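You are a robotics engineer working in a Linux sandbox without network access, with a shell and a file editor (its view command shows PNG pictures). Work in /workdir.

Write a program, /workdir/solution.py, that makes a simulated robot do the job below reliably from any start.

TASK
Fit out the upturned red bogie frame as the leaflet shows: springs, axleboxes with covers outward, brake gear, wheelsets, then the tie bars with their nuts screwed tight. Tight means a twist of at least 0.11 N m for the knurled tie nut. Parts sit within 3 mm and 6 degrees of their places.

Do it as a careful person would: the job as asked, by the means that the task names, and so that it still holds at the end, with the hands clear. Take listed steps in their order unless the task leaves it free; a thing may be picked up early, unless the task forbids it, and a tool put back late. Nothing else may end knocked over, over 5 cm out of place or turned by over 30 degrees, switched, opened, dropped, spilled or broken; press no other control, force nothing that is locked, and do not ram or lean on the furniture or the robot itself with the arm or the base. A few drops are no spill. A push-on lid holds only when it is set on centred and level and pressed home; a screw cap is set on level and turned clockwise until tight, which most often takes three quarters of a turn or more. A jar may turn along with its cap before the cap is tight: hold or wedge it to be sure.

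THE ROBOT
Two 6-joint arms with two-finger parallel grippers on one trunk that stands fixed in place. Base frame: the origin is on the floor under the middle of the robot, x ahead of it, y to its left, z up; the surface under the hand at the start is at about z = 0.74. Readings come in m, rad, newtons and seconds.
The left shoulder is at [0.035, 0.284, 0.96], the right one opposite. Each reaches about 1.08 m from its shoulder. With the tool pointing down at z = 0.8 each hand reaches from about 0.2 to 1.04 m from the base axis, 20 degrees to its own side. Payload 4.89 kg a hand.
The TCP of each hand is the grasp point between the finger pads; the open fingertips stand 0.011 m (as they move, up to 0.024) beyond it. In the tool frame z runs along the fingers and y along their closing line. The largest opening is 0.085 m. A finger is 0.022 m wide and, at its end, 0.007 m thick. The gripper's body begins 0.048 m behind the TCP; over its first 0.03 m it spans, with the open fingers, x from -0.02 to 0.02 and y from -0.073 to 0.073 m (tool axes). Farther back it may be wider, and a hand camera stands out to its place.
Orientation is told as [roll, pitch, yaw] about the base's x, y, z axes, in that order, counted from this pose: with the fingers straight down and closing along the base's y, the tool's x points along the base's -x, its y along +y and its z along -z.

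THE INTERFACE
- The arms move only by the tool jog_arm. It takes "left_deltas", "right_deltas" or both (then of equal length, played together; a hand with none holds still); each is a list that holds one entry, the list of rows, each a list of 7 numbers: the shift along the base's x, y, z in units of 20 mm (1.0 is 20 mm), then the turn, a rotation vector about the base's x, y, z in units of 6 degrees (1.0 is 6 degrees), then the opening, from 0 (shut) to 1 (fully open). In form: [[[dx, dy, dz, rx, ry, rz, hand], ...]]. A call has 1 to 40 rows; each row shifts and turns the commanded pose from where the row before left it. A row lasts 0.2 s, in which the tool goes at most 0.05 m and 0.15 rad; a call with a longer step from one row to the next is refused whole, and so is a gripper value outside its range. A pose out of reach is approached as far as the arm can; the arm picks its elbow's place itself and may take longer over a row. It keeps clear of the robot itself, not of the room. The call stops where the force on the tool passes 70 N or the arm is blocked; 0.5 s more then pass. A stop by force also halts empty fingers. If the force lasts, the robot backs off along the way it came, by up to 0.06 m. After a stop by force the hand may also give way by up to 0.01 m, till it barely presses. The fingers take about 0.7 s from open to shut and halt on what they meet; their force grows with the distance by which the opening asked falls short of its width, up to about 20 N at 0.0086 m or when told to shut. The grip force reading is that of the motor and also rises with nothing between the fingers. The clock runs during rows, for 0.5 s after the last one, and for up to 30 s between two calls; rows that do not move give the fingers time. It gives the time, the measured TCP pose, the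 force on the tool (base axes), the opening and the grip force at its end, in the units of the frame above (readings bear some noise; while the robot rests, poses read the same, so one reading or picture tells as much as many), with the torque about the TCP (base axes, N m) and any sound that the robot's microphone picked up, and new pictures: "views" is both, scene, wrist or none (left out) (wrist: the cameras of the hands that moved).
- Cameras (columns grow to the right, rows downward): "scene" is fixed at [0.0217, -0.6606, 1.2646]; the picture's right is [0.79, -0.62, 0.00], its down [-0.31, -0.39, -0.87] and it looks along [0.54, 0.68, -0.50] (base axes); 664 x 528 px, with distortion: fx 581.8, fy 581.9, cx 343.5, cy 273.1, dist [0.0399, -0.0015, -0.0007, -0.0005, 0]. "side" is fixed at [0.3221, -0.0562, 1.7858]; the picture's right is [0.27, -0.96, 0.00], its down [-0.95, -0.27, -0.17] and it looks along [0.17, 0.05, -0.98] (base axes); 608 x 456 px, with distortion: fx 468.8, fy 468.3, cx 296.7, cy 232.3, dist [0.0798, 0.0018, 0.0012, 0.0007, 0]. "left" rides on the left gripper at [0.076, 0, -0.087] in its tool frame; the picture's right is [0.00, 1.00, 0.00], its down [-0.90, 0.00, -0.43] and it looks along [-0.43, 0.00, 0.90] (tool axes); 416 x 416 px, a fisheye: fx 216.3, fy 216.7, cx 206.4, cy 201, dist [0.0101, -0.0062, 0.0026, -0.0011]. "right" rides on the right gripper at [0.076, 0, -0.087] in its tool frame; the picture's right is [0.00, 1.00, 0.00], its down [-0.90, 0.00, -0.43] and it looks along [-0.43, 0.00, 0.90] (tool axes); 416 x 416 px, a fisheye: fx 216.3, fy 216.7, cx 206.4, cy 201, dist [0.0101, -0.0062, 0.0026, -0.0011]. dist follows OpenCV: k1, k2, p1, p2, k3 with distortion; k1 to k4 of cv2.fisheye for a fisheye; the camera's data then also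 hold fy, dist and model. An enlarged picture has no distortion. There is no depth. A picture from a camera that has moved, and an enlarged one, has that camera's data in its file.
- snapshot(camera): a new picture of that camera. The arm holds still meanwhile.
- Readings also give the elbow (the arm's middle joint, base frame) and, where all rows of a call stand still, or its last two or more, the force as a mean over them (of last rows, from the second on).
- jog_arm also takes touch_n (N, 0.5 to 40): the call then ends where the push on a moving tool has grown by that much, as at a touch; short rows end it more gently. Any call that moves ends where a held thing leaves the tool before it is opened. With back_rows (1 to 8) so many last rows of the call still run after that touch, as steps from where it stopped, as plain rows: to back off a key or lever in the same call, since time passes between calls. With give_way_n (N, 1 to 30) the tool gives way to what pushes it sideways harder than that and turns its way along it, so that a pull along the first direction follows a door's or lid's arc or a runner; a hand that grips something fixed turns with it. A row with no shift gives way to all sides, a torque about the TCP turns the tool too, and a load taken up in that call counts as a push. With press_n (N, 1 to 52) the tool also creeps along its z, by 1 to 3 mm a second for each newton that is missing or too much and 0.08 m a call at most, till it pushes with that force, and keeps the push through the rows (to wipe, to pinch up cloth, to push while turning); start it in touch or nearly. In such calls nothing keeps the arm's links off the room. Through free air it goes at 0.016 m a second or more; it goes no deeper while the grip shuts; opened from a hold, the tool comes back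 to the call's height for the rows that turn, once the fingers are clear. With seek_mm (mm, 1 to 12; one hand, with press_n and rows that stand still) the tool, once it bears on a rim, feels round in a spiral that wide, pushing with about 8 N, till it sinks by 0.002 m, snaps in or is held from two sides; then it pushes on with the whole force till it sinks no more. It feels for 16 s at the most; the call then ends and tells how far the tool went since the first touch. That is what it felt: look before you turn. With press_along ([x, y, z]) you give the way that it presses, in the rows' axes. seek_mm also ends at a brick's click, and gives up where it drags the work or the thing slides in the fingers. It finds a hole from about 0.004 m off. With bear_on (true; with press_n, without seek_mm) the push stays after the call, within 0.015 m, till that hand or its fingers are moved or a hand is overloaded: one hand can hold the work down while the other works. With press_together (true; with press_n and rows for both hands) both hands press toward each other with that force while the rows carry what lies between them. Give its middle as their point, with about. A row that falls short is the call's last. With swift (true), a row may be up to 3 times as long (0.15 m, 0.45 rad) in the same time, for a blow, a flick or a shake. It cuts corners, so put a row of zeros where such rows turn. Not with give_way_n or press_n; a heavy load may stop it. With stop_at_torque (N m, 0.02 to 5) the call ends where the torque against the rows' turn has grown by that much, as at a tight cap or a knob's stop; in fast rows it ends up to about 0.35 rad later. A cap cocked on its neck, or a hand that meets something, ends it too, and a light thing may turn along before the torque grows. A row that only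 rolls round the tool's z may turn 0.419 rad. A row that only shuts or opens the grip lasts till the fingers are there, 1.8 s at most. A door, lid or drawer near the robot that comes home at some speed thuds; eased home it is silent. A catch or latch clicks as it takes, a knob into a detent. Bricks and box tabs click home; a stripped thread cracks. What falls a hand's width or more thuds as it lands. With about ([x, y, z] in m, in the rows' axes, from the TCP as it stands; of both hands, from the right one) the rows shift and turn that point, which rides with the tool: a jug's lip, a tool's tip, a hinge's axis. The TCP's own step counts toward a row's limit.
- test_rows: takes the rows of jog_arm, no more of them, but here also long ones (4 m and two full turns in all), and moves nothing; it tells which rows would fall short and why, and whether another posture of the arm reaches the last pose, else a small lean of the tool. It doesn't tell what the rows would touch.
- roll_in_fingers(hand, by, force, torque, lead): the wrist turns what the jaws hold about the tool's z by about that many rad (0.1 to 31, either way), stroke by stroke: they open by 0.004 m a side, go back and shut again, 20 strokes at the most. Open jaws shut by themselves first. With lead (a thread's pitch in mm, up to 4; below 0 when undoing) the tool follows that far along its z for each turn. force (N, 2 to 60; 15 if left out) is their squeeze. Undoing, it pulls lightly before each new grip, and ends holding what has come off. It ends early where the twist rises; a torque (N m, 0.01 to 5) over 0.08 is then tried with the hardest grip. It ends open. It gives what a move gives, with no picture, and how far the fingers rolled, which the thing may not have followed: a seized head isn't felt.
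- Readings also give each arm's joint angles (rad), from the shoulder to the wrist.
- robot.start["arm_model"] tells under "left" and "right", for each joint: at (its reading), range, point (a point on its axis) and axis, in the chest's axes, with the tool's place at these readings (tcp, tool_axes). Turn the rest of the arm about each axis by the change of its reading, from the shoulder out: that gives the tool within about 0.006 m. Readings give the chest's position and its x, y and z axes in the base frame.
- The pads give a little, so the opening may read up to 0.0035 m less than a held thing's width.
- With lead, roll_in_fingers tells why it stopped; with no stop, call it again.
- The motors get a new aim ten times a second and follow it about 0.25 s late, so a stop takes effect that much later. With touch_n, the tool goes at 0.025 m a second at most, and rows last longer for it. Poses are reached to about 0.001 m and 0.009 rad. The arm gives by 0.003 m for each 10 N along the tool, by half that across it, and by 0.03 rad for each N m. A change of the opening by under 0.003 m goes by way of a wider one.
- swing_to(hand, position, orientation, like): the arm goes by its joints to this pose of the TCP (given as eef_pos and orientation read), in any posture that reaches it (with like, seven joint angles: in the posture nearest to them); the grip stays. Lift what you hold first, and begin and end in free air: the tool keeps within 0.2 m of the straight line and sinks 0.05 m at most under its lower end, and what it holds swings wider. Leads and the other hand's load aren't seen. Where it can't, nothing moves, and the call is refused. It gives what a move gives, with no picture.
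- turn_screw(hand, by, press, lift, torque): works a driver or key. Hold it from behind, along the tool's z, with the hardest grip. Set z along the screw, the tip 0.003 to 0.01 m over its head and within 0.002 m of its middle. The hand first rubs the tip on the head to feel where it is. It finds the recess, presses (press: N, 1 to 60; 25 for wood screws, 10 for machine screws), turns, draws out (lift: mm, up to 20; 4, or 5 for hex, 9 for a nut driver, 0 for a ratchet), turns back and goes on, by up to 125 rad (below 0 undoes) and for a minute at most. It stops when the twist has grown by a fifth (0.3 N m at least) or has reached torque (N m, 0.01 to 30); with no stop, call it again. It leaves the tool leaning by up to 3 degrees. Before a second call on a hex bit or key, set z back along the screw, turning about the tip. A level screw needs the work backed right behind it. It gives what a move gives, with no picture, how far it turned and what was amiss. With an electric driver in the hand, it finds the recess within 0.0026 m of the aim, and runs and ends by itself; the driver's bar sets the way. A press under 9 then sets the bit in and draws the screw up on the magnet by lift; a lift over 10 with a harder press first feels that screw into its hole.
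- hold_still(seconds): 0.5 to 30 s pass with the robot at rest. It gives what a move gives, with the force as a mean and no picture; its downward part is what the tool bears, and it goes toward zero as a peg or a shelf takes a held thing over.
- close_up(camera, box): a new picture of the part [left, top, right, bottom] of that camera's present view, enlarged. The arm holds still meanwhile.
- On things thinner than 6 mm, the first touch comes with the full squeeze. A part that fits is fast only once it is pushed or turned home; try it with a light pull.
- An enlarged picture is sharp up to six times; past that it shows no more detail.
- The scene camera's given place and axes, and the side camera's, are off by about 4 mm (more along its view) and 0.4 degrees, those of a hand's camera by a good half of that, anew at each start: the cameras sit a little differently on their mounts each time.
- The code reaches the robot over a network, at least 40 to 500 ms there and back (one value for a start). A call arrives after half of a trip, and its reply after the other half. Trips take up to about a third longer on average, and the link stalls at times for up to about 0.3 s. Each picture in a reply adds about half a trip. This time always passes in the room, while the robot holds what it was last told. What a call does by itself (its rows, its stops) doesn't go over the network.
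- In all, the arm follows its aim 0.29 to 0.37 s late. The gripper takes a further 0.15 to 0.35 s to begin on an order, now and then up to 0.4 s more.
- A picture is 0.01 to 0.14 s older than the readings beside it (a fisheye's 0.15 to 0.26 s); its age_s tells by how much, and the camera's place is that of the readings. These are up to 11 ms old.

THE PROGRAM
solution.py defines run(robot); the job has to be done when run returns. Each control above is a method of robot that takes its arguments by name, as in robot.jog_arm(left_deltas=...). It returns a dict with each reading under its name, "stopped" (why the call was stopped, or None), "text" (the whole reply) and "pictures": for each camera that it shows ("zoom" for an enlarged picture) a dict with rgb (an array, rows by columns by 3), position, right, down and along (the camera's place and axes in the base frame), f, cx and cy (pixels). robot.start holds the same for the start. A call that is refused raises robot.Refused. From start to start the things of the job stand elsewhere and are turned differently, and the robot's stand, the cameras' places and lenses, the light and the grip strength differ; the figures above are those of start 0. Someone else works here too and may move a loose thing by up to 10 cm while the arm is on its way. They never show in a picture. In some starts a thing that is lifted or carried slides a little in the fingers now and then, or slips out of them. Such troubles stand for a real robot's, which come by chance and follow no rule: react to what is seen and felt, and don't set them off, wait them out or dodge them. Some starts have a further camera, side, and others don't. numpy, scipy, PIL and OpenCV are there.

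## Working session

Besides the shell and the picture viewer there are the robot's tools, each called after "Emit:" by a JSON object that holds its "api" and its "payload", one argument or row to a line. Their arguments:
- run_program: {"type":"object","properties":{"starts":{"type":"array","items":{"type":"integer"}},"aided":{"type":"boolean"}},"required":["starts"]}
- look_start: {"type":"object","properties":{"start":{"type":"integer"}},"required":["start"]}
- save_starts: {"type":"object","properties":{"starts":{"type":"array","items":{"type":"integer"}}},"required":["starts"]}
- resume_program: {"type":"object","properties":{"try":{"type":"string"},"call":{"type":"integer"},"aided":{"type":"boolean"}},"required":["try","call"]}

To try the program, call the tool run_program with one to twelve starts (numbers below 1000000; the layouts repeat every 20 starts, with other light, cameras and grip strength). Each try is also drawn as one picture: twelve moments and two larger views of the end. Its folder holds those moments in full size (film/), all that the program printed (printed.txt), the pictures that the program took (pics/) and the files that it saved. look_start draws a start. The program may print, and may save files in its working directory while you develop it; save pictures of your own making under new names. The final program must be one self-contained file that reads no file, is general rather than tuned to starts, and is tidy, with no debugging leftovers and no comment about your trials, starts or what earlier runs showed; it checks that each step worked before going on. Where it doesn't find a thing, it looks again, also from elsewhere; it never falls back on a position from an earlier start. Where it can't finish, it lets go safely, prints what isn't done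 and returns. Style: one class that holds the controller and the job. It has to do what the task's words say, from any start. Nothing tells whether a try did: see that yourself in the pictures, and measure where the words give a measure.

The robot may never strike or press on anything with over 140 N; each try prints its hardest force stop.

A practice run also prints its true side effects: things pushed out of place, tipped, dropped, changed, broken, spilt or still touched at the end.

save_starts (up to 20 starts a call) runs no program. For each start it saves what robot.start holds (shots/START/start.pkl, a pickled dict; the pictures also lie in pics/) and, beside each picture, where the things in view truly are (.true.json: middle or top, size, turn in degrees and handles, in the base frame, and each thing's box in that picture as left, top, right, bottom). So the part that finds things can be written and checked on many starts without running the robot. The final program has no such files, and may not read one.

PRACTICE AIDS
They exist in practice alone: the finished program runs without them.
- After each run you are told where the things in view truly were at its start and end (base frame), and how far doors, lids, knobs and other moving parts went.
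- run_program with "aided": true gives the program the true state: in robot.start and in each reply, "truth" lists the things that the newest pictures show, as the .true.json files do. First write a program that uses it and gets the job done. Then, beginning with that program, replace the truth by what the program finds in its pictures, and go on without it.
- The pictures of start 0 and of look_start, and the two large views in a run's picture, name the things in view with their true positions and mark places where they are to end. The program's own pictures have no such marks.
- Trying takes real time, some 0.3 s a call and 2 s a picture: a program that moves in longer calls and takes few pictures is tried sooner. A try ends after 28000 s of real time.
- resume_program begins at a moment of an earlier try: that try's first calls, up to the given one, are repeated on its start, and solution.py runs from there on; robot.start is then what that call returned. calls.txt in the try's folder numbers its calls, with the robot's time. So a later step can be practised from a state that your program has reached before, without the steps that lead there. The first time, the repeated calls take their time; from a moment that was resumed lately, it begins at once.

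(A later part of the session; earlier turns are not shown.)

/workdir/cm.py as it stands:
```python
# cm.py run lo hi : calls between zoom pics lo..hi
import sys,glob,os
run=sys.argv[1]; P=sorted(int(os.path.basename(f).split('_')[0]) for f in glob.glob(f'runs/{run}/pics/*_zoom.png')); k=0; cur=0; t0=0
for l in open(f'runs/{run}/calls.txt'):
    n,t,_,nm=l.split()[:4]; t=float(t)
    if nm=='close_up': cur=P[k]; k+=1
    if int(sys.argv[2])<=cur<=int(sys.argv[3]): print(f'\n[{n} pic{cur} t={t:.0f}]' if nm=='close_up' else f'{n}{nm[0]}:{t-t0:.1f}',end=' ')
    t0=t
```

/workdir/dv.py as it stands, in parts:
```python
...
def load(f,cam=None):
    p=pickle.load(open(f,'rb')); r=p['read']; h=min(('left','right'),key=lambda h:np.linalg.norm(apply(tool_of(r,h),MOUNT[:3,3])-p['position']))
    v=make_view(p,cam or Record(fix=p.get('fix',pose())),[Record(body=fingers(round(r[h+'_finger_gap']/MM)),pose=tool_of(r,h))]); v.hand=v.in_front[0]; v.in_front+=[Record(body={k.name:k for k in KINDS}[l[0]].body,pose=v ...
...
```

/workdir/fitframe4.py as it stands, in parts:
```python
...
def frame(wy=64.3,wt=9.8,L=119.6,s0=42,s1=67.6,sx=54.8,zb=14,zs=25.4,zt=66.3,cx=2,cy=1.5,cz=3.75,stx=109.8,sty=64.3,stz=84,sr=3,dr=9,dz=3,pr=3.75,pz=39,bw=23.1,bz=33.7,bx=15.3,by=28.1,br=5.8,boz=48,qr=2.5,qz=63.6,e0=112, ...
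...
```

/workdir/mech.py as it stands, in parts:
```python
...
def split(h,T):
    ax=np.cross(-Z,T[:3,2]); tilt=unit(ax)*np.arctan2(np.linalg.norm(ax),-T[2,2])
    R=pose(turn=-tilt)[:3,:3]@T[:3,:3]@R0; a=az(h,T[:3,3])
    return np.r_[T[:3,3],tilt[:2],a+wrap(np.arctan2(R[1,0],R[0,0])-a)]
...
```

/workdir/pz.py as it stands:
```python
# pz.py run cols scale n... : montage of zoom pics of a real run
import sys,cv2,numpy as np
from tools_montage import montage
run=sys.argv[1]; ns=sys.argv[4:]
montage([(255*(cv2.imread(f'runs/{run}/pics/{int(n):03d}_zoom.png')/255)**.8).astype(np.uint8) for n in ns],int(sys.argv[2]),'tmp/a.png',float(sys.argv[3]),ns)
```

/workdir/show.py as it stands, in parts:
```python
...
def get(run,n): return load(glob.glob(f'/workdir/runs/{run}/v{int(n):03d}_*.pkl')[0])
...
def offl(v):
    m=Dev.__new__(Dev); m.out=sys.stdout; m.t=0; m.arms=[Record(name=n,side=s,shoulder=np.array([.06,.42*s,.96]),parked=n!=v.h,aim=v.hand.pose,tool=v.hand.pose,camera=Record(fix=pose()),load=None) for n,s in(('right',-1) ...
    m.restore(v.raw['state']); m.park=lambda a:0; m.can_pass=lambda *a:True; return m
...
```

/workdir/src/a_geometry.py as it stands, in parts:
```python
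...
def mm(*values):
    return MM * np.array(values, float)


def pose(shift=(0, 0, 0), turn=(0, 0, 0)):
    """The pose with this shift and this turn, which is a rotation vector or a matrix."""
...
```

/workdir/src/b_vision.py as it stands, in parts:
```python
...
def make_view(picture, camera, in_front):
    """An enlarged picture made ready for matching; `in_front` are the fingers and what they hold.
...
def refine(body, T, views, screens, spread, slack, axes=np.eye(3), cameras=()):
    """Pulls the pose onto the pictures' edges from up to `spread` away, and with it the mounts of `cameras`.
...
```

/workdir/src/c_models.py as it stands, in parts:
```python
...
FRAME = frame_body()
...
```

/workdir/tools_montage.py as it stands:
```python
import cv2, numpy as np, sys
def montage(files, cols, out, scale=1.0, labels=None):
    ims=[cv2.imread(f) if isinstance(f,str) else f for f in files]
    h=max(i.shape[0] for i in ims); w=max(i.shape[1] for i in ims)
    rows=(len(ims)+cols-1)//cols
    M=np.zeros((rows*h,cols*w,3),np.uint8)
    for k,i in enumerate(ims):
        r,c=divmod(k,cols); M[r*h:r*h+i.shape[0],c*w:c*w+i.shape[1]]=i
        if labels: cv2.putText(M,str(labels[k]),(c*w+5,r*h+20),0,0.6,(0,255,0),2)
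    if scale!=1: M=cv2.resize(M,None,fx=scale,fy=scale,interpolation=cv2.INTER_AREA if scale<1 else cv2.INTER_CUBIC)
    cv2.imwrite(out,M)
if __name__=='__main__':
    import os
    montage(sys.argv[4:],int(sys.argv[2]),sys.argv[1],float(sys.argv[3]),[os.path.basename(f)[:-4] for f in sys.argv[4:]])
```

Emit:
{"api": "run_program", "payload": {
  "starts": [112,113,114,115,116,117,118,119,121,124,127,130],
  "aided": false
}}

```text
start 112: the program ran to its end; ended at 2043 s after 836 calls; force stops 0; side effects: none; picture: runs/020_start112/film.png
truly, at the start (base frame, m): bogie frame middle [0.655, 0.0, 0.791], turned -90.0 degrees; yellow coil spring middle [0.806, -0.255, 0.758], turned 153.0 degrees; bronze axlebox middle [0.749, -0.379, 0.759], turned -18.0 degrees; yellow coil spring middle [0.705, -0.162, 0.758], turned 76.0 degrees; bronze axlebox middle [0.841, -0.315, 0.759], turned -175.0 degrees; yellow coil spring middle [0.511, -0.142, 0.746], turned -90.0 degrees; bronze axlebox middle [0.74, -0.433, 0.75], turned 133.0 degrees; yellow coil spring middle [0.512, -0.052, 0.746], turned -90.0 degrees; bronze axlebox middle [0.54, -0.311, 0.759], turned 0.0 degrees; wheelset middle [0.65, 0.314, 0.78], turned -90.0 degrees; tie bar middle [0.792, 0.0, 0.757], turned -90.0 degrees; blue brake beam middle [0.764, 0.255, 0.761], turned 0.0 degrees; wheelset middle [0.65, 0.214, 0.78], turned -90.0 degrees; tie bar middle [0.838, 0.0, 0.757], turned -90.0 degrees; blue brake beam middle [0.844, 0.267, 0.761], turned 12.0 degrees; brass brake link middle [0.53, -0.098, 0.753], turned 174.0 degrees
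truly, at the end (base frame, m): bogie frame middle [0.655, 0.0, 0.791], turned -90.0 degrees; yellow coil spring middle [0.719, -0.054, 0.784], turned -124.0 degrees; bronze axlebox middle [0.721, 0.056, 0.803], turned 90.0 degrees; yellow coil spring middle [0.719, 0.056, 0.784], turned 160.0 degrees; bronze axlebox middle [0.59, -0.054, 0.803], turned -90.0 degrees; yellow coil spring middle [0.591, 0.056, 0.784], turned 66.0 degrees; bronze axlebox middle [0.589, 0.056, 0.803], turned -90.0 degrees; yellow coil spring middle [0.591, -0.054, 0.784], turned 65.0 degrees; bronze axlebox middle [0.721, -0.054, 0.803], turned 90.0 degrees; wheelset middle [0.655, 0.055, 0.808], turned -90.0 degrees; tie bar middle [0.719, 0.001, 0.823], turned -90.0 degrees; blue brake beam middle [0.655, -0.017, 0.809], turned -90.0 degrees; wheelset middle [0.656, -0.054, 0.808], turned -90.0 degrees; tie bar middle [0.591, 0.001, 0.823], turned -90.0 degrees; blue brake beam middle [0.655, 0.017, 0.809], turned 90.0 degrees; brass brake link middle [0.655, 0.0, 0.814], turned 90.0 degrees
Trying again: the spring is no longer where it was.

start 113: the program ran to its end; ended at 2837 s after 973 calls; force stops 0; side effects: none; picture: runs/020_start113/film.png
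truly, at the start (base frame, m): bogie frame middle [0.626, 0.043, 0.791], turned 87.0 degrees; yellow coil spring middle [0.55, -0.199, 0.758], turned 131.0 degrees; bronze axlebox middle [0.634, -0.332, 0.759], turned 11.0 degrees; yellow coil spring middle [0.586, -0.282, 0.758], turned 98.0 degrees; bronze axlebox middle [0.559, -0.369, 0.75], turned -33.0 degrees; yellow coil spring middle [0.527, -0.31, 0.749], turned 107.0 degrees; bronze axlebox middle [0.716, -0.231, 0.759], turned 14.0 degrees; yellow coil spring middle [0.724, -0.31, 0.758], turned -111.0 degrees; bronze axlebox middle [0.521, -0.132, 0.754], turned -117.0 degrees; wheelset middle [0.65, 0.364, 0.78], turned -90.0 degrees; tie bar middle [0.792, 0.05, 0.757], turned -90.0 degrees; blue brake beam middle [0.826, 0.235, 0.761], turned -99.0 degrees; wheelset middle [0.65, 0.264, 0.78], turned -90.0 degrees; tie bar middle [0.904, 0.004, 0.748], turned 91.0 degrees; blue brake beam middle [0.821, 0.332, 0.761], turned -27.0 degrees; brass brake link middle [0.872, -0.297, 0.752], turned -138.0 degrees
truly, at the end (base frame, m): bogie frame middle [0.626, 0.043, 0.791], turned 87.0 degrees; yellow coil spring middle [0.56, -0.008, 0.784], turned -161.0 degrees; bronze axlebox middle [0.695, 0.095, 0.803], turned 87.0 degrees; yellow coil spring middle [0.693, 0.094, 0.784], turned 16.0 degrees; bronze axlebox middle [0.563, 0.102, 0.803], turned -93.0 degrees; yellow coil spring middle [0.565, 0.102, 0.784], turned -165.0 degrees; bronze axlebox middle [0.557, -0.009, 0.803], turned -93.0 degrees; yellow coil spring middle [0.687, -0.014, 0.784], turned -25.0 degrees; bronze axlebox middle [0.688, -0.015, 0.803], turned 87.0 degrees; wheelset middle [0.63, 0.098, 0.808], turned -93.0 degrees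; tie bar middle [0.69, 0.041, 0.823], turned -93.0 degrees; blue brake beam middle [0.626, 0.027, 0.809], turned -93.0 degrees; wheelset middle [0.624, -0.012, 0.808], turned -93.0 degrees; tie bar middle [0.561, 0.048, 0.823], turned 87.0 degrees; blue brake beam middle [0.627, 0.06, 0.809], turned 87.0 degrees; brass brake link middle [0.627, 0.043, 0.814], turned -93.0 degrees
Trying again: the brake beam slipped out.
Trying again: the nut didn't come tight.

start 114: the program ran to its end; ended at 1924 s after 759 calls; force stops 0; side effects: none; picture: runs/020_start114/film.png
truly, at the start (base frame, m): bogie frame middle [0.605, 0.0, 0.791], turned -90.0 degrees; yellow coil spring middle [0.499, 0.102, 0.758], turned 72.0 degrees; bronze axlebox middle [0.467, -0.27, 0.75], turned -87.0 degrees; yellow coil spring middle [0.712, -0.131, 0.758], turned 66.0 degrees; bronze axlebox middle [0.574, -0.423, 0.75], turned -168.0 degrees; yellow coil spring middle [0.732, -0.377, 0.758], turned -106.0 degrees; bronze axlebox middle [0.662, -0.264, 0.759], turned 119.0 degrees; yellow coil spring middle [0.508, -0.358, 0.758], turned -57.0 degrees; bronze axlebox middle [0.663, -0.35, 0.759], turned -65.0 degrees; wheelset middle [0.6, 0.314, 0.78], turned -90.0 degrees; tie bar middle [0.742, 0.0, 0.757], turned -90.0 degrees; blue brake beam middle [0.597, 0.396, 0.761], turned -121.0 degrees; wheelset middle [0.6, 0.214, 0.78], turned -90.0 degrees; tie bar middle [0.788, 0.0, 0.757], turned -90.0 degrees; blue brake beam middle [0.805, 0.216, 0.761], turned -29.0 degrees; brass brake link middle [0.59, -0.298, 0.754], turned -53.0 degrees
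truly, at the end (base frame, m): bogie frame middle [0.605, 0.0, 0.791], turned -90.0 degrees; yellow coil spring middle [0.669, 0.055, 0.784], turned 2.0 degrees; bronze axlebox middle [0.671, 0.054, 0.803], turned 90.0 degrees; yellow coil spring middle [0.541, -0.056, 0.784], turned 157.0 degrees; bronze axlebox middle [0.671, -0.055, 0.803], turned 90.0 degrees; yellow coil spring middle [0.67, -0.056, 0.784], turned 158.0 degrees; bronze axlebox middle [0.539, -0.056, 0.803], turned -90.0 degrees; yellow coil spring middle [0.541, 0.055, 0.784], turned -143.0 degrees; bronze axlebox middle [0.54, 0.054, 0.803], turned -90.0 degrees; wheelset middle [0.606, 0.054, 0.808], turned -90.0 degrees; tie bar middle [0.67, 0.0, 0.823], turned -90.0 degrees; blue brake beam middle [0.606, -0.018, 0.809], turned -90.0 degrees; wheelset middle [0.606, -0.056, 0.808], turned -90.0 degrees; tie bar middle [0.541, 0.001, 0.823], turned -90.0 degrees; blue brake beam middle [0.605, 0.017, 0.809], turned 90.0 degrees; brass brake link middle [0.605, 0.0, 0.814], turned -90.0 degrees

start 115: the program ran to its end; ended at 2519 s after 893 calls; force stops 0; side effects: none; picture: runs/020_start115/film.png
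truly, at the start (base frame, m): bogie frame middle [0.555, 0.05, 0.791], turned -90.0 degrees; yellow coil spring middle [0.656, -0.381, 0.749], turned 33.0 degrees; bronze axlebox middle [0.445, -0.222, 0.759], turned -67.0 degrees; yellow coil spring middle [0.788, -0.297, 0.746], turned -93.0 degrees; bronze axlebox middle [0.706, -0.26, 0.759], turned -104.0 degrees; yellow coil spring middle [0.702, -0.33, 0.758], turned -148.0 degrees; bronze axlebox middle [0.574, -0.384, 0.75], turned -117.0 degrees; yellow coil spring middle [0.409, -0.081, 0.749], turned -84.0 degrees; bronze axlebox middle [0.448, -0.376, 0.751], turned -163.0 degrees; wheelset middle [0.55, 0.364, 0.78], turned -90.0 degrees; tie bar middle [0.692, 0.05, 0.757], turned -90.0 degrees; blue brake beam middle [0.427, 0.205, 0.759], turned -16.0 degrees; wheelset middle [0.55, 0.264, 0.78], turned -90.0 degrees; tie bar middle [0.738, 0.05, 0.757], turned -90.0 degrees; blue brake beam middle [0.715, 0.384, 0.761], turned 157.0 degrees; brass brake link middle [0.446, -0.301, 0.754], turned -28.0 degrees
truly, at the end (base frame, m): bogie frame middle [0.555, 0.05, 0.791], turned -90.0 degrees; yellow coil spring middle [0.618, 0.105, 0.784], turned -4.0 degrees; bronze axlebox middle [0.621, -0.005, 0.803], turned 90.0 degrees; yellow coil spring middle [0.491, 0.104, 0.784], turned -23.0 degrees; bronze axlebox middle [0.489, -0.005, 0.803], turned -90.0 degrees; yellow coil spring middle [0.618, -0.005, 0.784], turned 126.0 degrees; bronze axlebox middle [0.62, 0.105, 0.803], turned 90.0 degrees; yellow coil spring middle [0.491, -0.004, 0.784], turned -4.0 degrees; bronze axlebox middle [0.489, 0.106, 0.803], turned -90.0 degrees; wheelset middle [0.555, 0.105, 0.808], turned -90.0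 degrees; tie bar middle [0.619, 0.05, 0.823], turned -90.0 degrees; blue brake beam middle [0.555, 0.033, 0.809], turned -90.0 degrees; wheelset middle [0.555, -0.005, 0.808], turned -90.0 degrees; tie bar middle [0.492, 0.05, 0.823], turned -90.0 degrees; blue brake beam middle [0.555, 0.067, 0.809], turned 90.0 degrees; brass brake link middle [0.555, 0.05, 0.814], turned -90.0 degrees
Trying again: the spring is no longer where it was.
Trying again: the axlebox slipped out.
Trying again: the nut slipped out.
Trying again: the nut didn't come tight.

start 116: the program ran to its end; ended at 2201 s after 950 calls; force stops 0; side effects: none; picture: runs/020_start116/film.png
truly, at the start (base frame, m): bogie frame middle [0.605, 0.05, 0.791], turned -90.0 degrees; yellow coil spring middle [0.459, -0.084, 0.749], turned 162.0 degrees; bronze axlebox middle [0.632, -0.126, 0.759], turned 125.0 degrees; yellow coil spring middle [0.828, -0.242, 0.749], turned 32.0 degrees; bronze axlebox middle [0.49, 0.031, 0.759], turned 117.0 degrees; yellow coil spring middle [0.518, -0.114, 0.758], turned 154.0 degrees; bronze axlebox middle [0.713, -0.337, 0.759], turned 127.0 degrees; yellow coil spring middle [0.514, -0.218, 0.758], turned 48.0 degrees; bronze axlebox middle [0.738, -0.158, 0.759], turned 168.0 degrees; wheelset middle [0.6, 0.364, 0.78], turned -90.0 degrees; tie bar middle [0.718, 0.015, 0.757], turned -90.0 degrees; blue brake beam middle [0.757, 0.216, 0.761], turned -79.0 degrees; wheelset middle [0.6, 0.264, 0.78], turned -90.0 degrees; tie bar middle [0.788, 0.05, 0.757], turned -90.0 degrees; blue brake beam middle [0.79, 0.309, 0.761], turned 83.0 degrees; brass brake link middle [0.792, -0.348, 0.754], turned -100.0 degrees
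truly, at the end (base frame, m): bogie frame middle [0.605, 0.05, 0.791], turned -90.0 degrees; yellow coil spring middle [0.669, 0.106, 0.784], turned -113.0 degrees; bronze axlebox middle [0.54, -0.005, 0.803], turned -90.0 degrees; yellow coil spring middle [0.54, 0.105, 0.784], turned -54.0 degrees; bronze axlebox middle [0.671, -0.005, 0.803], turned 90.0 degrees; yellow coil spring middle [0.541, -0.005, 0.784], turned -154.0 degrees; bronze axlebox middle [0.54, 0.105, 0.803], turned -90.0 degrees; yellow coil spring middle [0.67, -0.005, 0.784], turned 131.0 degrees; bronze axlebox middle [0.67, 0.105, 0.803], turned 90.0 degrees; wheelset middle [0.605, 0.104, 0.808], turned -90.0 degrees; tie bar middle [0.542, 0.051, 0.823], turned -90.0 degrees; blue brake beam middle [0.605, 0.033, 0.809], turned -90.0 degrees; wheelset middle [0.607, -0.005, 0.808], turned -90.0 degrees; tie bar middle [0.67, 0.051, 0.823], turned -90.0 degrees; blue brake beam middle [0.605, 0.068, 0.809], turned 90.0 degrees; brass brake link middle [0.605, 0.05, 0.814], turned -90.0 degrees
Trying again: the axlebox slipped out.
Trying again: the tie bar can't be brought into a grip for fitting.

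start 117: the program ran to its end; ended at 1857 s after 722 calls; force stops 0; side effects: none; picture: runs/020_start117/film.png
truly, at the start (base frame, m): bogie frame middle [0.505, 0.05, 0.791], turned -90.0 degrees; yellow coil spring middle [0.417, -0.292, 0.758], turned 174.0 degrees; bronze axlebox middle [0.626, -0.172, 0.759], turned 6.0 degrees; yellow coil spring middle [0.676, -0.228, 0.758], turned -110.0 degrees; bronze axlebox middle [0.492, -0.368, 0.754], turned -37.0 degrees; yellow coil spring middle [0.383, -0.357, 0.749], turned 153.0 degrees; bronze axlebox middle [0.722, -0.272, 0.757], turned 1.0 degrees; yellow coil spring middle [0.434, -0.208, 0.758], turned 101.0 degrees; bronze axlebox middle [0.531, -0.245, 0.759], turned -2.0 degrees; wheelset middle [0.5, 0.364, 0.78], turned -90.0 degrees; tie bar middle [0.632, 0.113, 0.757], turned 82.0 degrees; blue brake beam middle [0.614, 0.305, 0.761], turned 0.0 degrees; wheelset middle [0.5, 0.264, 0.78], turned -90.0 degrees; tie bar middle [0.688, 0.05, 0.757], turned -90.0 degrees; blue brake beam middle [0.765, 0.027, 0.752], turned -7.0 degrees; brass brake link middle [0.673, -0.36, 0.751], turned 44.0 degrees
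truly, at the end (base frame, m): bogie frame middle [0.505, 0.05, 0.791], turned -90.0 degrees; yellow coil spring middle [0.569, 0.104, 0.784], turned 89.0 degrees; bronze axlebox middle [0.44, -0.005, 0.803], turned -90.0 degrees; yellow coil spring middle [0.568, -0.005, 0.784], turned -21.0 degrees; bronze axlebox middle [0.57, -0.006, 0.803], turned 90.0 degrees; yellow coil spring middle [0.44, 0.105, 0.784], turned 178.0 degrees; bronze axlebox middle [0.439, 0.105, 0.803], turned -90.0 degrees; yellow coil spring middle [0.441, -0.006, 0.784], turned 171.0 degrees; bronze axlebox middle [0.571, 0.105, 0.803], turned 90.0 degrees; wheelset middle [0.504, 0.105, 0.808], turned -90.0 degrees; tie bar middle [0.569, 0.051, 0.823], turned 90.0 degrees; blue brake beam middle [0.504, 0.032, 0.809], turned -90.0 degrees; wheelset middle [0.505, -0.006, 0.808], turned -90.0 degrees; tie bar middle [0.441, 0.051, 0.823], turned -90.0 degrees; blue brake beam middle [0.504, 0.067, 0.809], turned 90.0 degrees; brass brake link middle [0.504, 0.05, 0.814], turned 90.0 degrees

start 118: the program ran to its end; ended at 2415 s after 842 calls; force stops 0; side effects: none; picture: runs/020_start118/film.png
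truly, at the start (base frame, m): bogie frame middle [0.655, 0.05, 0.791], turned -90.0 degrees; yellow coil spring middle [0.847, -0.362, 0.749], turned 36.0 degrees; bronze axlebox middle [0.757, -0.19, 0.759], turned -136.0 degrees; yellow coil spring middle [0.838, -0.221, 0.758], turned 55.0 degrees; bronze axlebox middle [0.519, -0.122, 0.755], turned -170.0 degrees; yellow coil spring middle [0.523, -0.346, 0.749], turned 173.0 degrees; bronze axlebox middle [0.78, -0.368, 0.75], turned -153.0 degrees; yellow coil spring middle [0.539, -0.059, 0.758], turned 130.0 degrees; bronze axlebox middle [0.813, -0.275, 0.759], turned -106.0 degrees; wheelset middle [0.65, 0.364, 0.78], turned -90.0 degrees; tie bar middle [0.792, 0.05, 0.757], turned -90.0 degrees; blue brake beam middle [0.622, 0.451, 0.761], turned 110.0 degrees; wheelset middle [0.65, 0.264, 0.78], turned -90.0 degrees; tie bar middle [0.878, -0.027, 0.748], turned 88.0 degrees; blue brake beam middle [0.789, 0.242, 0.761], turned -33.0 degrees; brass brake link middle [0.885, 0.126, 0.75], turned -36.0 degrees
truly, at the end (base frame, m): bogie frame middle [0.655, 0.05, 0.791], turned -90.0 degrees; yellow coil spring middle [0.72, -0.006, 0.784], turned 22.0 degrees; bronze axlebox middle [0.589, -0.005, 0.803], turned -90.0 degrees; yellow coil spring middle [0.591, 0.104, 0.784], turned 141.0 degrees; bronze axlebox middle [0.721, -0.006, 0.803], turned 90.0 degrees; yellow coil spring middle [0.719, 0.105, 0.784], turned -99.0 degrees; bronze axlebox middle [0.721, 0.104, 0.803], turned 90.0 degrees; yellow coil spring middle [0.591, -0.006, 0.784], turned -156.0 degrees; bronze axlebox middle [0.589, 0.105, 0.803], turned -90.0 degrees; wheelset middle [0.656, 0.104, 0.808], turned -90.0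 degrees; tie bar middle [0.718, 0.051, 0.823], turned -90.0 degrees; blue brake beam middle [0.655, 0.067, 0.809], turned 90.0 degrees; wheelset middle [0.655, -0.006, 0.808], turned -90.0 degrees; tie bar middle [0.591, 0.049, 0.823], turned 90.0 degrees; blue brake beam middle [0.655, 0.033, 0.809], turned -90.0 degrees; brass brake link middle [0.656, 0.05, 0.814], turned -90.0 degrees
Trying again: the nut didn't come tight.

start 119: the program ran to its end; ended at 1960 s after 777 calls; force stops 0; side effects: none; picture: runs/020_start119/film.png
truly, at the start (base frame, m): bogie frame middle [0.455, 0.1, 0.791], turned -90.0 degrees; yellow coil spring middle [0.323, -0.139, 0.749], turned 14.0 degrees; bronze axlebox middle [0.654, -0.087, 0.759], turned 65.0 degrees; yellow coil spring middle [0.453, -0.182, 0.758], turned 42.0 degrees; bronze axlebox middle [0.607, -0.243, 0.759], turned 12.0 degrees; yellow coil spring middle [0.369, -0.083, 0.758], turned 94.0 degrees; bronze axlebox middle [0.378, -0.261, 0.759], turned -18.0 degrees; yellow coil spring middle [0.459, -0.32, 0.749], turned -176.0 degrees; bronze axlebox middle [0.55, -0.263, 0.759], turned -137.0 degrees; wheelset middle [0.45, 0.414, 0.78], turned -90.0 degrees; tie bar middle [0.703, 0.137, 0.748], turned 90.0 degrees; blue brake beam middle [0.606, 0.179, 0.761], turned 2.0 degrees; wheelset middle [0.45, 0.314, 0.78], turned -90.0 degrees; tie bar middle [0.638, 0.1, 0.757], turned -90.0 degrees; blue brake beam middle [0.656, 0.411, 0.761], turned -47.0 degrees; brass brake link middle [0.594, 0.065, 0.754], turned 26.0 degrees
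truly, at the end (base frame, m): bogie frame middle [0.455, 0.1, 0.791], turned -90.0 degrees; yellow coil spring middle [0.519, 0.156, 0.784], turned 96.0 degrees; bronze axlebox middle [0.52, 0.046, 0.803], turned 90.0 degrees; yellow coil spring middle [0.39, 0.156, 0.784], turned 113.0 degrees; bronze axlebox middle [0.389, 0.045, 0.803], turned -90.0 degrees; yellow coil spring middle [0.39, 0.045, 0.784], turned 158.0 degrees; bronze axlebox middle [0.521, 0.155, 0.803], turned 90.0 degrees; yellow coil spring middle [0.518, 0.045, 0.784], turned -179.0 degrees; bronze axlebox middle [0.389, 0.155, 0.803], turned -90.0 degrees; wheelset middle [0.456, 0.155, 0.808], turned -90.0 degrees; tie bar middle [0.391, 0.101, 0.823], turned 90.0 degrees; blue brake beam middle [0.455, 0.083, 0.809], turned -90.0 degrees; wheelset middle [0.456, 0.045, 0.808], turned -90.0 degrees; tie bar middle [0.519, 0.101, 0.823], turned -90.0 degrees; blue brake beam middle [0.455, 0.117, 0.809], turned 90.0 degrees; brass brake link middle [0.455, 0.101, 0.814], turned 90.0 degrees
Trying again: the axlebox slipped out.
Trying again: the axlebox slipped out.

start 121: the program ran to its end; ended at 1917 s after 701 calls; force stops 0; side effects: none; picture: runs/020_start121/film.png
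truly, at the start (base frame, m): bogie frame middle [0.563, 0.121, 0.791], turned -84.0 degrees; yellow coil spring middle [0.583, -0.205, 0.758], turned -23.0 degrees; bronze axlebox middle [0.552, -0.293, 0.759], turned -45.0 degrees; yellow coil spring middle [0.713, -0.093, 0.758], turned -105.0 degrees; bronze axlebox middle [0.738, -0.265, 0.759], turned 20.0 degrees; yellow coil spring middle [0.437, -0.34, 0.749], turned 127.0 degrees; bronze axlebox middle [0.475, -0.153, 0.759], turned -33.0 degrees; yellow coil spring middle [0.615, -0.27, 0.758], turned 132.0 degrees; bronze axlebox middle [0.472, -0.297, 0.759], turned -6.0 degrees; wheelset middle [0.55, 0.414, 0.78], turned -90.0 degrees; tie bar middle [0.692, 0.1, 0.757], turned -90.0 degrees; blue brake beam middle [0.764, 0.249, 0.761], turned 33.0 degrees; wheelset middle [0.55, 0.314, 0.78], turned -90.0 degrees; tie bar middle [0.783, -0.017, 0.754], turned 99.0 degrees; blue brake beam middle [0.742, 0.427, 0.761], turned -92.0 degrees; brass brake link middle [0.745, -0.219, 0.754], turned 162.0 degrees
truly, at the end (base frame, m): bogie frame middle [0.563, 0.121, 0.791], turned -84.0 degrees; yellow coil spring middle [0.505, 0.059, 0.784], turned 73.0 degrees; bronze axlebox middle [0.493, 0.169, 0.803], turned -84.0 degrees; yellow coil spring middle [0.621, 0.182, 0.784], turned -15.0 degrees; bronze axlebox middle [0.504, 0.059, 0.803], turned -84.0 degrees; yellow coil spring middle [0.494, 0.169, 0.784], turned 103.0 degrees; bronze axlebox middle [0.635, 0.073, 0.803], turned 96.0 degrees; yellow coil spring middle [0.633, 0.074, 0.784], turned 42.0 degrees; bronze axlebox middle [0.623, 0.183, 0.803], turned 96.0 degrees; wheelset middle [0.558, 0.175, 0.808], turned -84.0 degrees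; tie bar middle [0.626, 0.128, 0.823], turned -84.0 degrees; blue brake beam middle [0.566, 0.104, 0.809], turned -84.0 degrees; wheelset middle [0.57, 0.066, 0.808], turned -84.0 degrees; tie bar middle [0.499, 0.114, 0.823], turned 96.0 degrees; blue brake beam middle [0.561, 0.138, 0.809], turned 96.0 degrees; brass brake link middle [0.564, 0.122, 0.814], turned 96.0 degrees
Trying again: the spring is no longer where it was.
Trying again: the brake beam slipped out.

start 124: the program ran to its end; ended at 2372 s after 862 calls; force stops 0; side effects: none; picture: runs/020_start124/film.png
truly, at the start (base frame, m): bogie frame middle [0.605, 0.05, 0.791], turned -90.0 degrees; yellow coil spring middle [0.577, -0.152, 0.758], turned -54.0 degrees; bronze axlebox middle [0.637, -0.292, 0.759], turned -99.0 degrees; yellow coil spring middle [0.486, -0.3, 0.758], turned -61.0 degrees; bronze axlebox middle [0.504, -0.145, 0.759], turned 135.0 degrees; yellow coil spring middle [0.492, -0.195, 0.758], turned 112.0 degrees; bronze axlebox middle [0.69, -0.359, 0.756], turned 23.0 degrees; yellow coil spring middle [0.716, -0.138, 0.758], turned 33.0 degrees; bronze axlebox middle [0.515, -0.366, 0.755], turned -117.0 degrees; wheelset middle [0.6, 0.364, 0.78], turned -90.0 degrees; tie bar middle [0.749, 0.098, 0.757], turned -92.0 degrees; blue brake beam middle [0.714, 0.305, 0.761], turned 0.0 degrees; wheelset middle [0.6, 0.264, 0.78], turned -90.0 degrees; tie bar middle [0.841, 0.284, 0.748], turned -86.0 degrees; blue brake beam middle [0.762, 0.305, 0.761], turned 0.0 degrees; brass brake link middle [0.799, -0.104, 0.754], turned -156.0 degrees
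truly, at the end (base frame, m): bogie frame middle [0.605, 0.05, 0.791], turned -90.0 degrees; yellow coil spring middle [0.541, -0.004, 0.784], turned 24.0 degrees; bronze axlebox middle [0.539, -0.005, 0.803], turned -90.0 degrees; yellow coil spring middle [0.669, -0.005, 0.784], turned 22.0 degrees; bronze axlebox middle [0.67, -0.006, 0.803], turned 90.0 degrees; yellow coil spring middle [0.668, 0.105, 0.784], turned -171.0 degrees; bronze axlebox middle [0.67, 0.105, 0.803], turned 90.0 degrees; yellow coil spring middle [0.541, 0.105, 0.784], turned 112.0 degrees; bronze axlebox middle [0.539, 0.105, 0.803], turned -90.0 degrees; wheelset middle [0.605, 0.105, 0.808], turned -90.0 degrees; tie bar middle [0.669, 0.05, 0.823], turned -90.0 degrees; blue brake beam middle [0.605, 0.033, 0.809], turned -90.0 degrees; wheelset middle [0.605, -0.005, 0.808], turned -90.0 degrees; tie bar middle [0.541, 0.05, 0.823], turned -90.0 degrees; blue brake beam middle [0.604, 0.068, 0.809], turned 90.0 degrees; brass brake link middle [0.605, 0.05, 0.814], turned -90.0 degrees
Trying again: the spring slipped out.
Trying again: the axlebox slipped out.
Trying again: the axlebox slipped out.

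start 127: the program ran to its end; ended at 1892 s after 747 calls; force stops 0; side effects: none; picture: runs/020_start127/film.png
truly, at the start (base frame, m): bogie frame middle [0.622, 0.034, 0.791], turned -107.0 degrees; yellow coil spring middle [0.82, -0.368, 0.749], turned -30.0 degrees; bronze axlebox middle [0.6, -0.339, 0.759], turned -140.0 degrees; yellow coil spring middle [0.779, -0.37, 0.749], turned -84.0 degrees; bronze axlebox middle [0.879, -0.237, 0.755], turned -117.0 degrees; yellow coil spring middle [0.551, -0.364, 0.749], turned -3.0 degrees; bronze axlebox middle [0.644, -0.278, 0.759], turned 131.0 degrees; yellow coil spring middle [0.595, -0.24, 0.758], turned -74.0 degrees; bronze axlebox middle [0.529, -0.27, 0.757], turned -44.0 degrees; wheelset middle [0.65, 0.364, 0.78], turned -90.0 degrees; tie bar middle [0.792, 0.05, 0.757], turned -90.0 degrees; blue brake beam middle [0.524, 0.27, 0.758], turned -168.0 degrees; wheelset middle [0.65, 0.264, 0.78], turned -90.0 degrees; tie bar middle [0.838, 0.05, 0.757], turned -90.0 degrees; blue brake beam middle [0.655, 0.44, 0.761], turned -88.0 degrees; brass brake link middle [0.717, -0.227, 0.754], turned 101.0 degrees
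truly, at the end (base frame, m): bogie frame middle [0.622, 0.034, 0.791], turned -107.0 degrees; yellow coil spring middle [0.577, 0.106, 0.784], turned -47.0 degrees; bronze axlebox middle [0.701, 0.068, 0.803], turned 73.0 degrees; yellow coil spring middle [0.667, -0.038, 0.784], turned -118.0 degrees; bronze axlebox middle [0.576, 0.107, 0.803], turned -107.0 degrees; yellow coil spring middle [0.699, 0.068, 0.784], turned -18.0 degrees; bronze axlebox middle [0.543, 0.001, 0.803], turned -107.0 degrees; yellow coil spring middle [0.545, 0.001, 0.784], turned -10.0 degrees; bronze axlebox middle [0.669, -0.038, 0.803], turned 73.0 degrees; wheelset middle [0.638, 0.087, 0.808], turned -107.0 degrees; tie bar middle [0.684, 0.016, 0.823], turned -107.0 degrees; blue brake beam middle [0.617, 0.017, 0.809], turned -107.0 degrees; wheelset middle [0.606, -0.019, 0.808], turned -107.0 degrees; tie bar middle [0.562, 0.054, 0.823], turned -107.0 degrees; blue brake beam middle [0.627, 0.05, 0.809], turned 73.0 degrees; brass brake link middle [0.622, 0.033, 0.814], turned 73.0 degrees

start 130: the program ran to its end; ended at 3712 s after 1289 calls; force stops 0; side effects: none; picture: runs/020_start130/film.png
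truly, at the start (base frame, m): bogie frame middle [0.622, -0.021, 0.791], turned -88.0 degrees; yellow coil spring middle [0.621, -0.431, 0.749], turned 85.0 degrees; bronze axlebox middle [0.652, -0.331, 0.759], turned 59.0 degrees; yellow coil spring middle [0.554, -0.218, 0.758], turned -59.0 degrees; bronze axlebox middle [0.834, -0.165, 0.759], turned -158.0 degrees; yellow coil spring middle [0.86, -0.373, 0.758], turned 2.0 degrees; bronze axlebox middle [0.864, -0.263, 0.759], turned 105.0 degrees; yellow coil spring middle [0.738, -0.321, 0.758], turned -172.0 degrees; bronze axlebox middle [0.776, -0.425, 0.751], turned -24.0 degrees; wheelset middle [0.65, 0.314, 0.78], turned -90.0 degrees; tie bar middle [0.792, 0.0, 0.757], turned -90.0 degrees; blue brake beam middle [0.894, 0.096, 0.748], turned 7.0 degrees; wheelset middle [0.65, 0.214, 0.78], turned -90.0 degrees; tie bar middle [0.838, 0.0, 0.757], turned -90.0 degrees; blue brake beam middle [0.706, 0.405, 0.761], turned -42.0 degrees; brass brake link middle [0.587, -0.389, 0.754], turned -40.0 degrees
truly, at the end (base frame, m): bogie frame middle [0.622, -0.021, 0.791], turned -88.0 degrees; yellow coil spring middle [0.687, -0.074, 0.784], turned 80.0 degrees; bronze axlebox middle [0.558, -0.077, 0.803], turned -88.0 degrees; yellow coil spring middle [0.56, -0.077, 0.784], turned 27.0 degrees; bronze axlebox middle [0.689, -0.073, 0.803], turned 92.0 degrees; yellow coil spring middle [0.557, 0.033, 0.784], turned -76.0 degrees; bronze axlebox middle [0.686, 0.037, 0.803], turned 92.0 degrees; yellow coil spring middle [0.684, 0.036, 0.784], turned 112.0 degrees; bronze axlebox middle [0.633, -0.11, 0.773], turned -73.0 degrees; wheelset middle [0.65, 0.314, 0.78], turned -90.0 degrees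; tie bar middle [0.792, 0.0, 0.757], turned -90.0 degrees; blue brake beam middle [0.894, 0.096, 0.748], turned 7.0 degrees; wheelset middle [0.65, 0.214, 0.78], turned -90.0 degrees; tie bar middle [0.838, 0.0, 0.757], turned -90.0 degrees; blue brake beam middle [0.706, 0.406, 0.761], turned -42.0 degrees; brass brake link middle [0.587, -0.389, 0.754], turned -40.0 degrees
Trying again: the axlebox slipped out.
Trying again: the axlebox slipped out.
Trying again: no axlebox was found.
Trying again: no axlebox was found.
Trying again: no axlebox was found.
Trying again: no axlebox was found.
Trying again: no axlebox was found.
Trying again: no axlebox was found.
Trying again: no axlebox was found.
Trying again: no axlebox was found.
Trying again: no axlebox was found.
Stopped: a axlebox couldn't be fitted. Not fitted: 1 x axlebox, 2 x brake beam, 1 x brake link, 2 x wheelset, 2 x tie bar, 4 x nut
```

```bash
cd /workdir; python cm.py 020_start130 330 560 | cut -c1-110
```

```text
[287 pic330 t=650] 288j:6.3 
[289 pic332 t=656] 290j:4.5 
[291 pic334 t=661] 292j:6.3 
[293 pic336 t=668] 294j:4.5 
[295 pic338 t=673] 296j:5.8 
[297 pic340 t=679] 298j:4.5 
[299 pic342 t=684] 300j:5.7 301j:3.6 
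[302 pic346 t=693] 303j:4.5 
[304 pic348 t=698] 305t:6.4 306j:6.5 
[307 pic351 t=711] 308j:1.7 309j:1.3 310j:1.3 311j:1.3 312j:1.2 313j:1.3 314j:2.7 315j:2.0 316j:4.7 317j:1.3 3
[325 pic370 t=748] 326j:4.5 
[327 pic372 t=753] 328t:3.0 329j:2.9 
[330 pic375 t=759] 331j:1.8 332j:1.3 333j:1.3 334j:2.7 335j:1.8 336j:4.6 337j:1.3 338j:1.9 339j:1.7 340j:5.1 
[341 pic387 t=783] 342j:4.3 
[343 pic389 t=787] 344j:6.0 
[345 pic391 t=794] 346j:4.2 
[347 pic393 t=798] 348j:16.7 
[349 pic396 t=816] 350j:4.5 
[351 pic398 t=820] 352j:6.0 
[353 pic400 t=827] 354j:4.4 
[355 pic402 t=832] 356j:4.4 
[357 pic404 t=836] 358j:4.5 
[359 pic406 t=841] 360j:4.4 
[361 pic408 t=846] 362j:4.4 
[363 pic410 t=851] 364j:4.2 
[365 pic412 t=856] 366j:4.4 
[367 pic415 t=860] 368j:5.6 
[369 pic417 t=866] 370j:4.5 
[371 pic419 t=871] 372j:5.7 
[373 pic421 t=878] 374j:4.5 
[375 pic423 t=882] 376j:5.4 
[377 pic425 t=888] 378j:4.4 
[379 pic427 t=893] 380j:3.4 
[381 pic429 t=897] 382j:4.5 
[383 pic431 t=902] 384j:3.7 
[385 pic434 t=906] 386j:4.5 
[387 pic436 t=911] 388j:5.3 
[389 pic438 t=916] 390j:4.5 
[391 pic440 t=922] 392j:4.5 393j:3.2 
[394 pic443 t=930] 395j:3.5 
[396 pic445 t=934] 397j:3.3 
[398 pic447 t=937] 399j:3.4 
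[400 pic449 t=941] 401j:3.2 
[402 pic451 t=945] 403j:3.5 
[404 pic453 t=948] 405j:4.3 406j:3.8 
[407 pic457 t=957] 408j:3.5 
[409 pic459 t=961] 410j:3.3 
[411 pic461 t=965] 412j:3.5 
[413 pic463 t=968] 414j:29.4 415j:3.0 
[416 pic466 t=1001] 417j:4.4 
[418 pic468 t=1006] 419j:11.8 420j:4.1 
[421 pic472 t=1022] 422j:4.5 
[423 pic474 t=1027] 424j:5.0 
[425 pic476 t=1033] 426j:4.5 
[427 pic478 t=1038] 428j:6.1 429j:4.5 
[430 pic481 t=1049] 431j:3.7 
[432 pic483 t=1053] 433j:3.2 
[434 pic485 t=1056] 435j:3.6 
[436 pic487 t=1060] 437j:3.4 
[438 pic489 t=1064] 439j:3.7 
[440 pic491 t=1068] 441j:4.6 442j:4.4 
[443 pic495 t=1078] 444j:3.7 
[445 pic497 t=1082] 446j:3.5 
[447 pic499 t=1086] 448j:3.7 
[449 pic501 t=1090] 450j:33.1 
[451 pic503 t=1123] 452j:4.4 
[453 pic505 t=1128] 454j:5.6 
[455 pic508 t=1134] 456j:4.5 
[457 pic510 t=1139] 458j:4.9 
[459 pic512 t=1144] 460j:4.5 
[461 pic514 t=1149] 462j:12.4 463j:3.9 
[464 pic517 t=1166] 465j:4.5 
[466 pic519 t=1171] 467j:12.0 468j:4.3 
[469 pic522 t=1187] 470j:4.4 
[471 pic524 t=1192] 472j:3.3 473j:1.5 474j:1.7 475j:5.3 
[476 pic530 t=1204] 477j:4.4 
[478 pic532 t=1209] 479j:5.4 480j:3.2 
[481 pic535 t=1218] 482j:3.3 
[483 pic537 t=1222] 484j:3.1 
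[485 pic539 t=1226] 486j:3.3 
[487 pic541 t=1229] 488j:3.3 
[489 pic543 t=1233] 490j:3.3 
[491 pic545 t=1236] 492j:4.9 493j:4.2 
[494 pic548 t=1246] 495j:3.3 
[496 pic550 t=1250] 497j:3.1 
[498 pic552 t=1253] 499j:3.3 
[500 pic554 t=1257] 501j:25.6 
[502 pic557 t=1283] 503j:4.5 
[504 pic559 t=1288] 505j:4.2 
```

View /workdir/runs/020_start130/film.png

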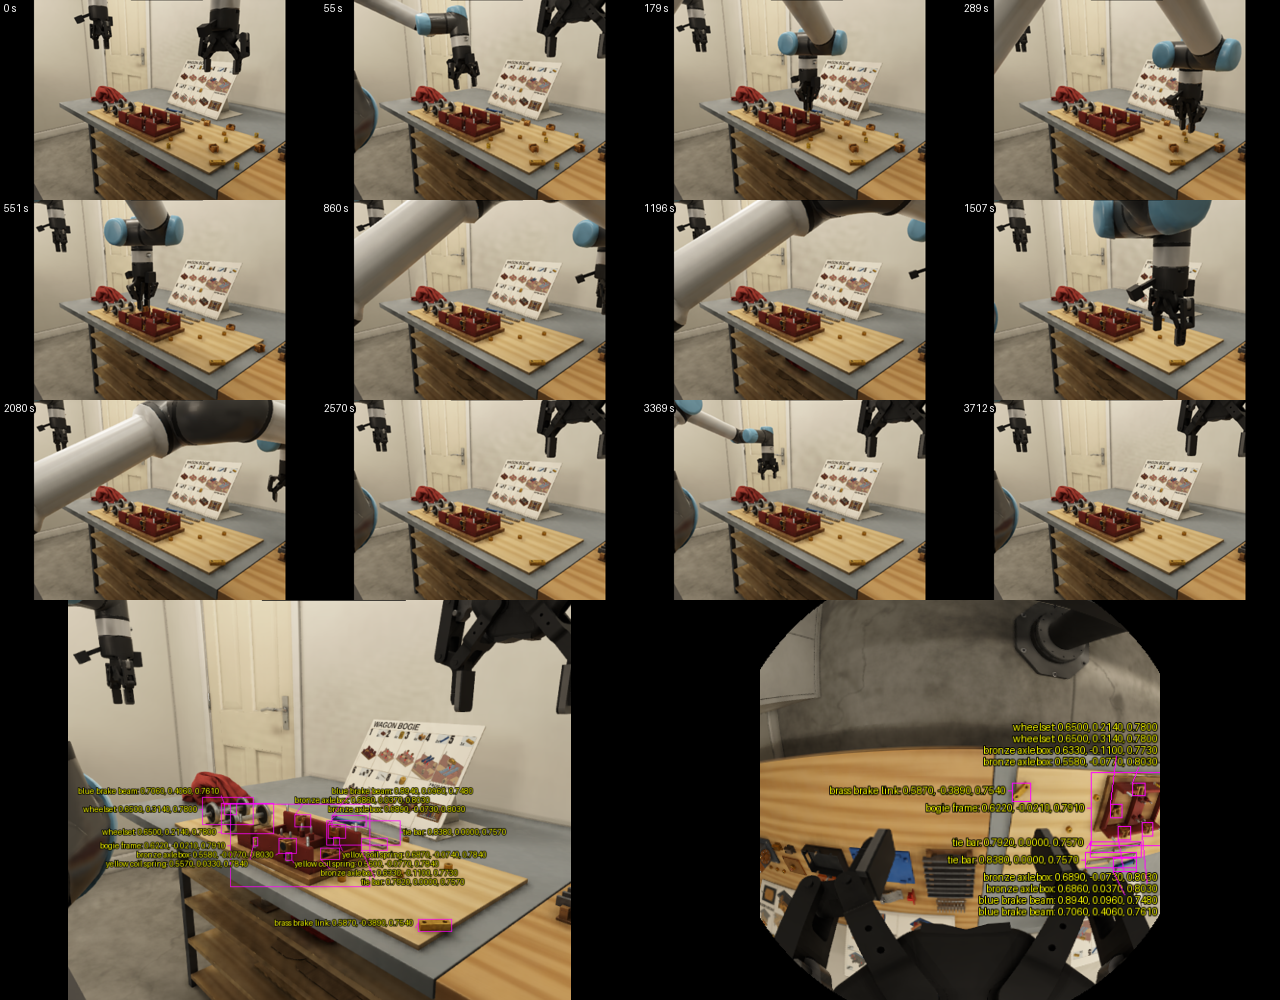

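```bash
cd /workdir && cat > real.py <<'E'
# offline state from a real run's zoom pictures
from show import *
import json
def zooms(run): return sorted(int(os.path.basename(f).split('_')[0]) for f in glob.glob(f'runs/{run}/pics/*_zoom.png'))
def zv(run,n,cam):
    p=json.load(open(f'runs/{run}/pics/{n:03d}_zoom.json')); p['rgb']=cv2.imread(f'runs/{run}/pics/{n:03d}_zoom.png')[...,::-1].copy(); v=make_view(p,cam,[]); v.n=n; return v
def aimed(run,point,r):
    out=[]
    for n in zooms(run):
        p=json.load(open(f'runs/{run}/pics/{n:03d}_zoom.json')); d=point-np.array(p['position'])
        if np.linalg.norm(np.cross(d,p['along']))<r: out.append((n,round(np.linalg.norm(np.cross(d,p['along']))*1e3),round(np.linalg.norm(d)*1e3)))
    return out
def state(run,like,n):
    m=offl(get(like,n)); N=zooms(run)[1:11]; cams=[a.camera for a in m.arms]
    for c in cams: c.fix=pose()
    V=[zv(run,k,cams[i//5]) for i,k in enumerate(N)]; T=m.frame.pose
    for s in mm(8,2): f=refine(FRAME,T,V,[],s,np.r_[mm(20,20,3),1e-4,1e-4,.1],cameras=cams); T=f.pose
    m.frame=f; print('frame',fmt(T),f.quality)
    for p in m.fitted: p.pose=T@p.seat
    return m
E
python - <<'E'
from real import *
A=aimed('020_start130',np.array([.633,-.11,.773]),.13); print([a for a in A if a[0]>380 and (a[2]>350 or a[1]<40)])
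E
python pz.py 020_start130 4 0.7 375 387 389 391 393 396 398 400
```

```text
[(438, 36, 204), (451, 120, 463), (489, 126, 447), (543, 123, 411), (595, 107, 369), (660, 122, 443), (714, 120, 459), (760, 127, 447), (794, 120, 408), (860, 102, 368), (867, 119, 365), (912, 123, 446), (962, 121, 460), (1023, 124, 446), (1075, 122, 409), (1126, 106, 368), (1194, 126, 446), (1235, 120, 462), (1275, 123, 446), (1324, 119, 410)]
```

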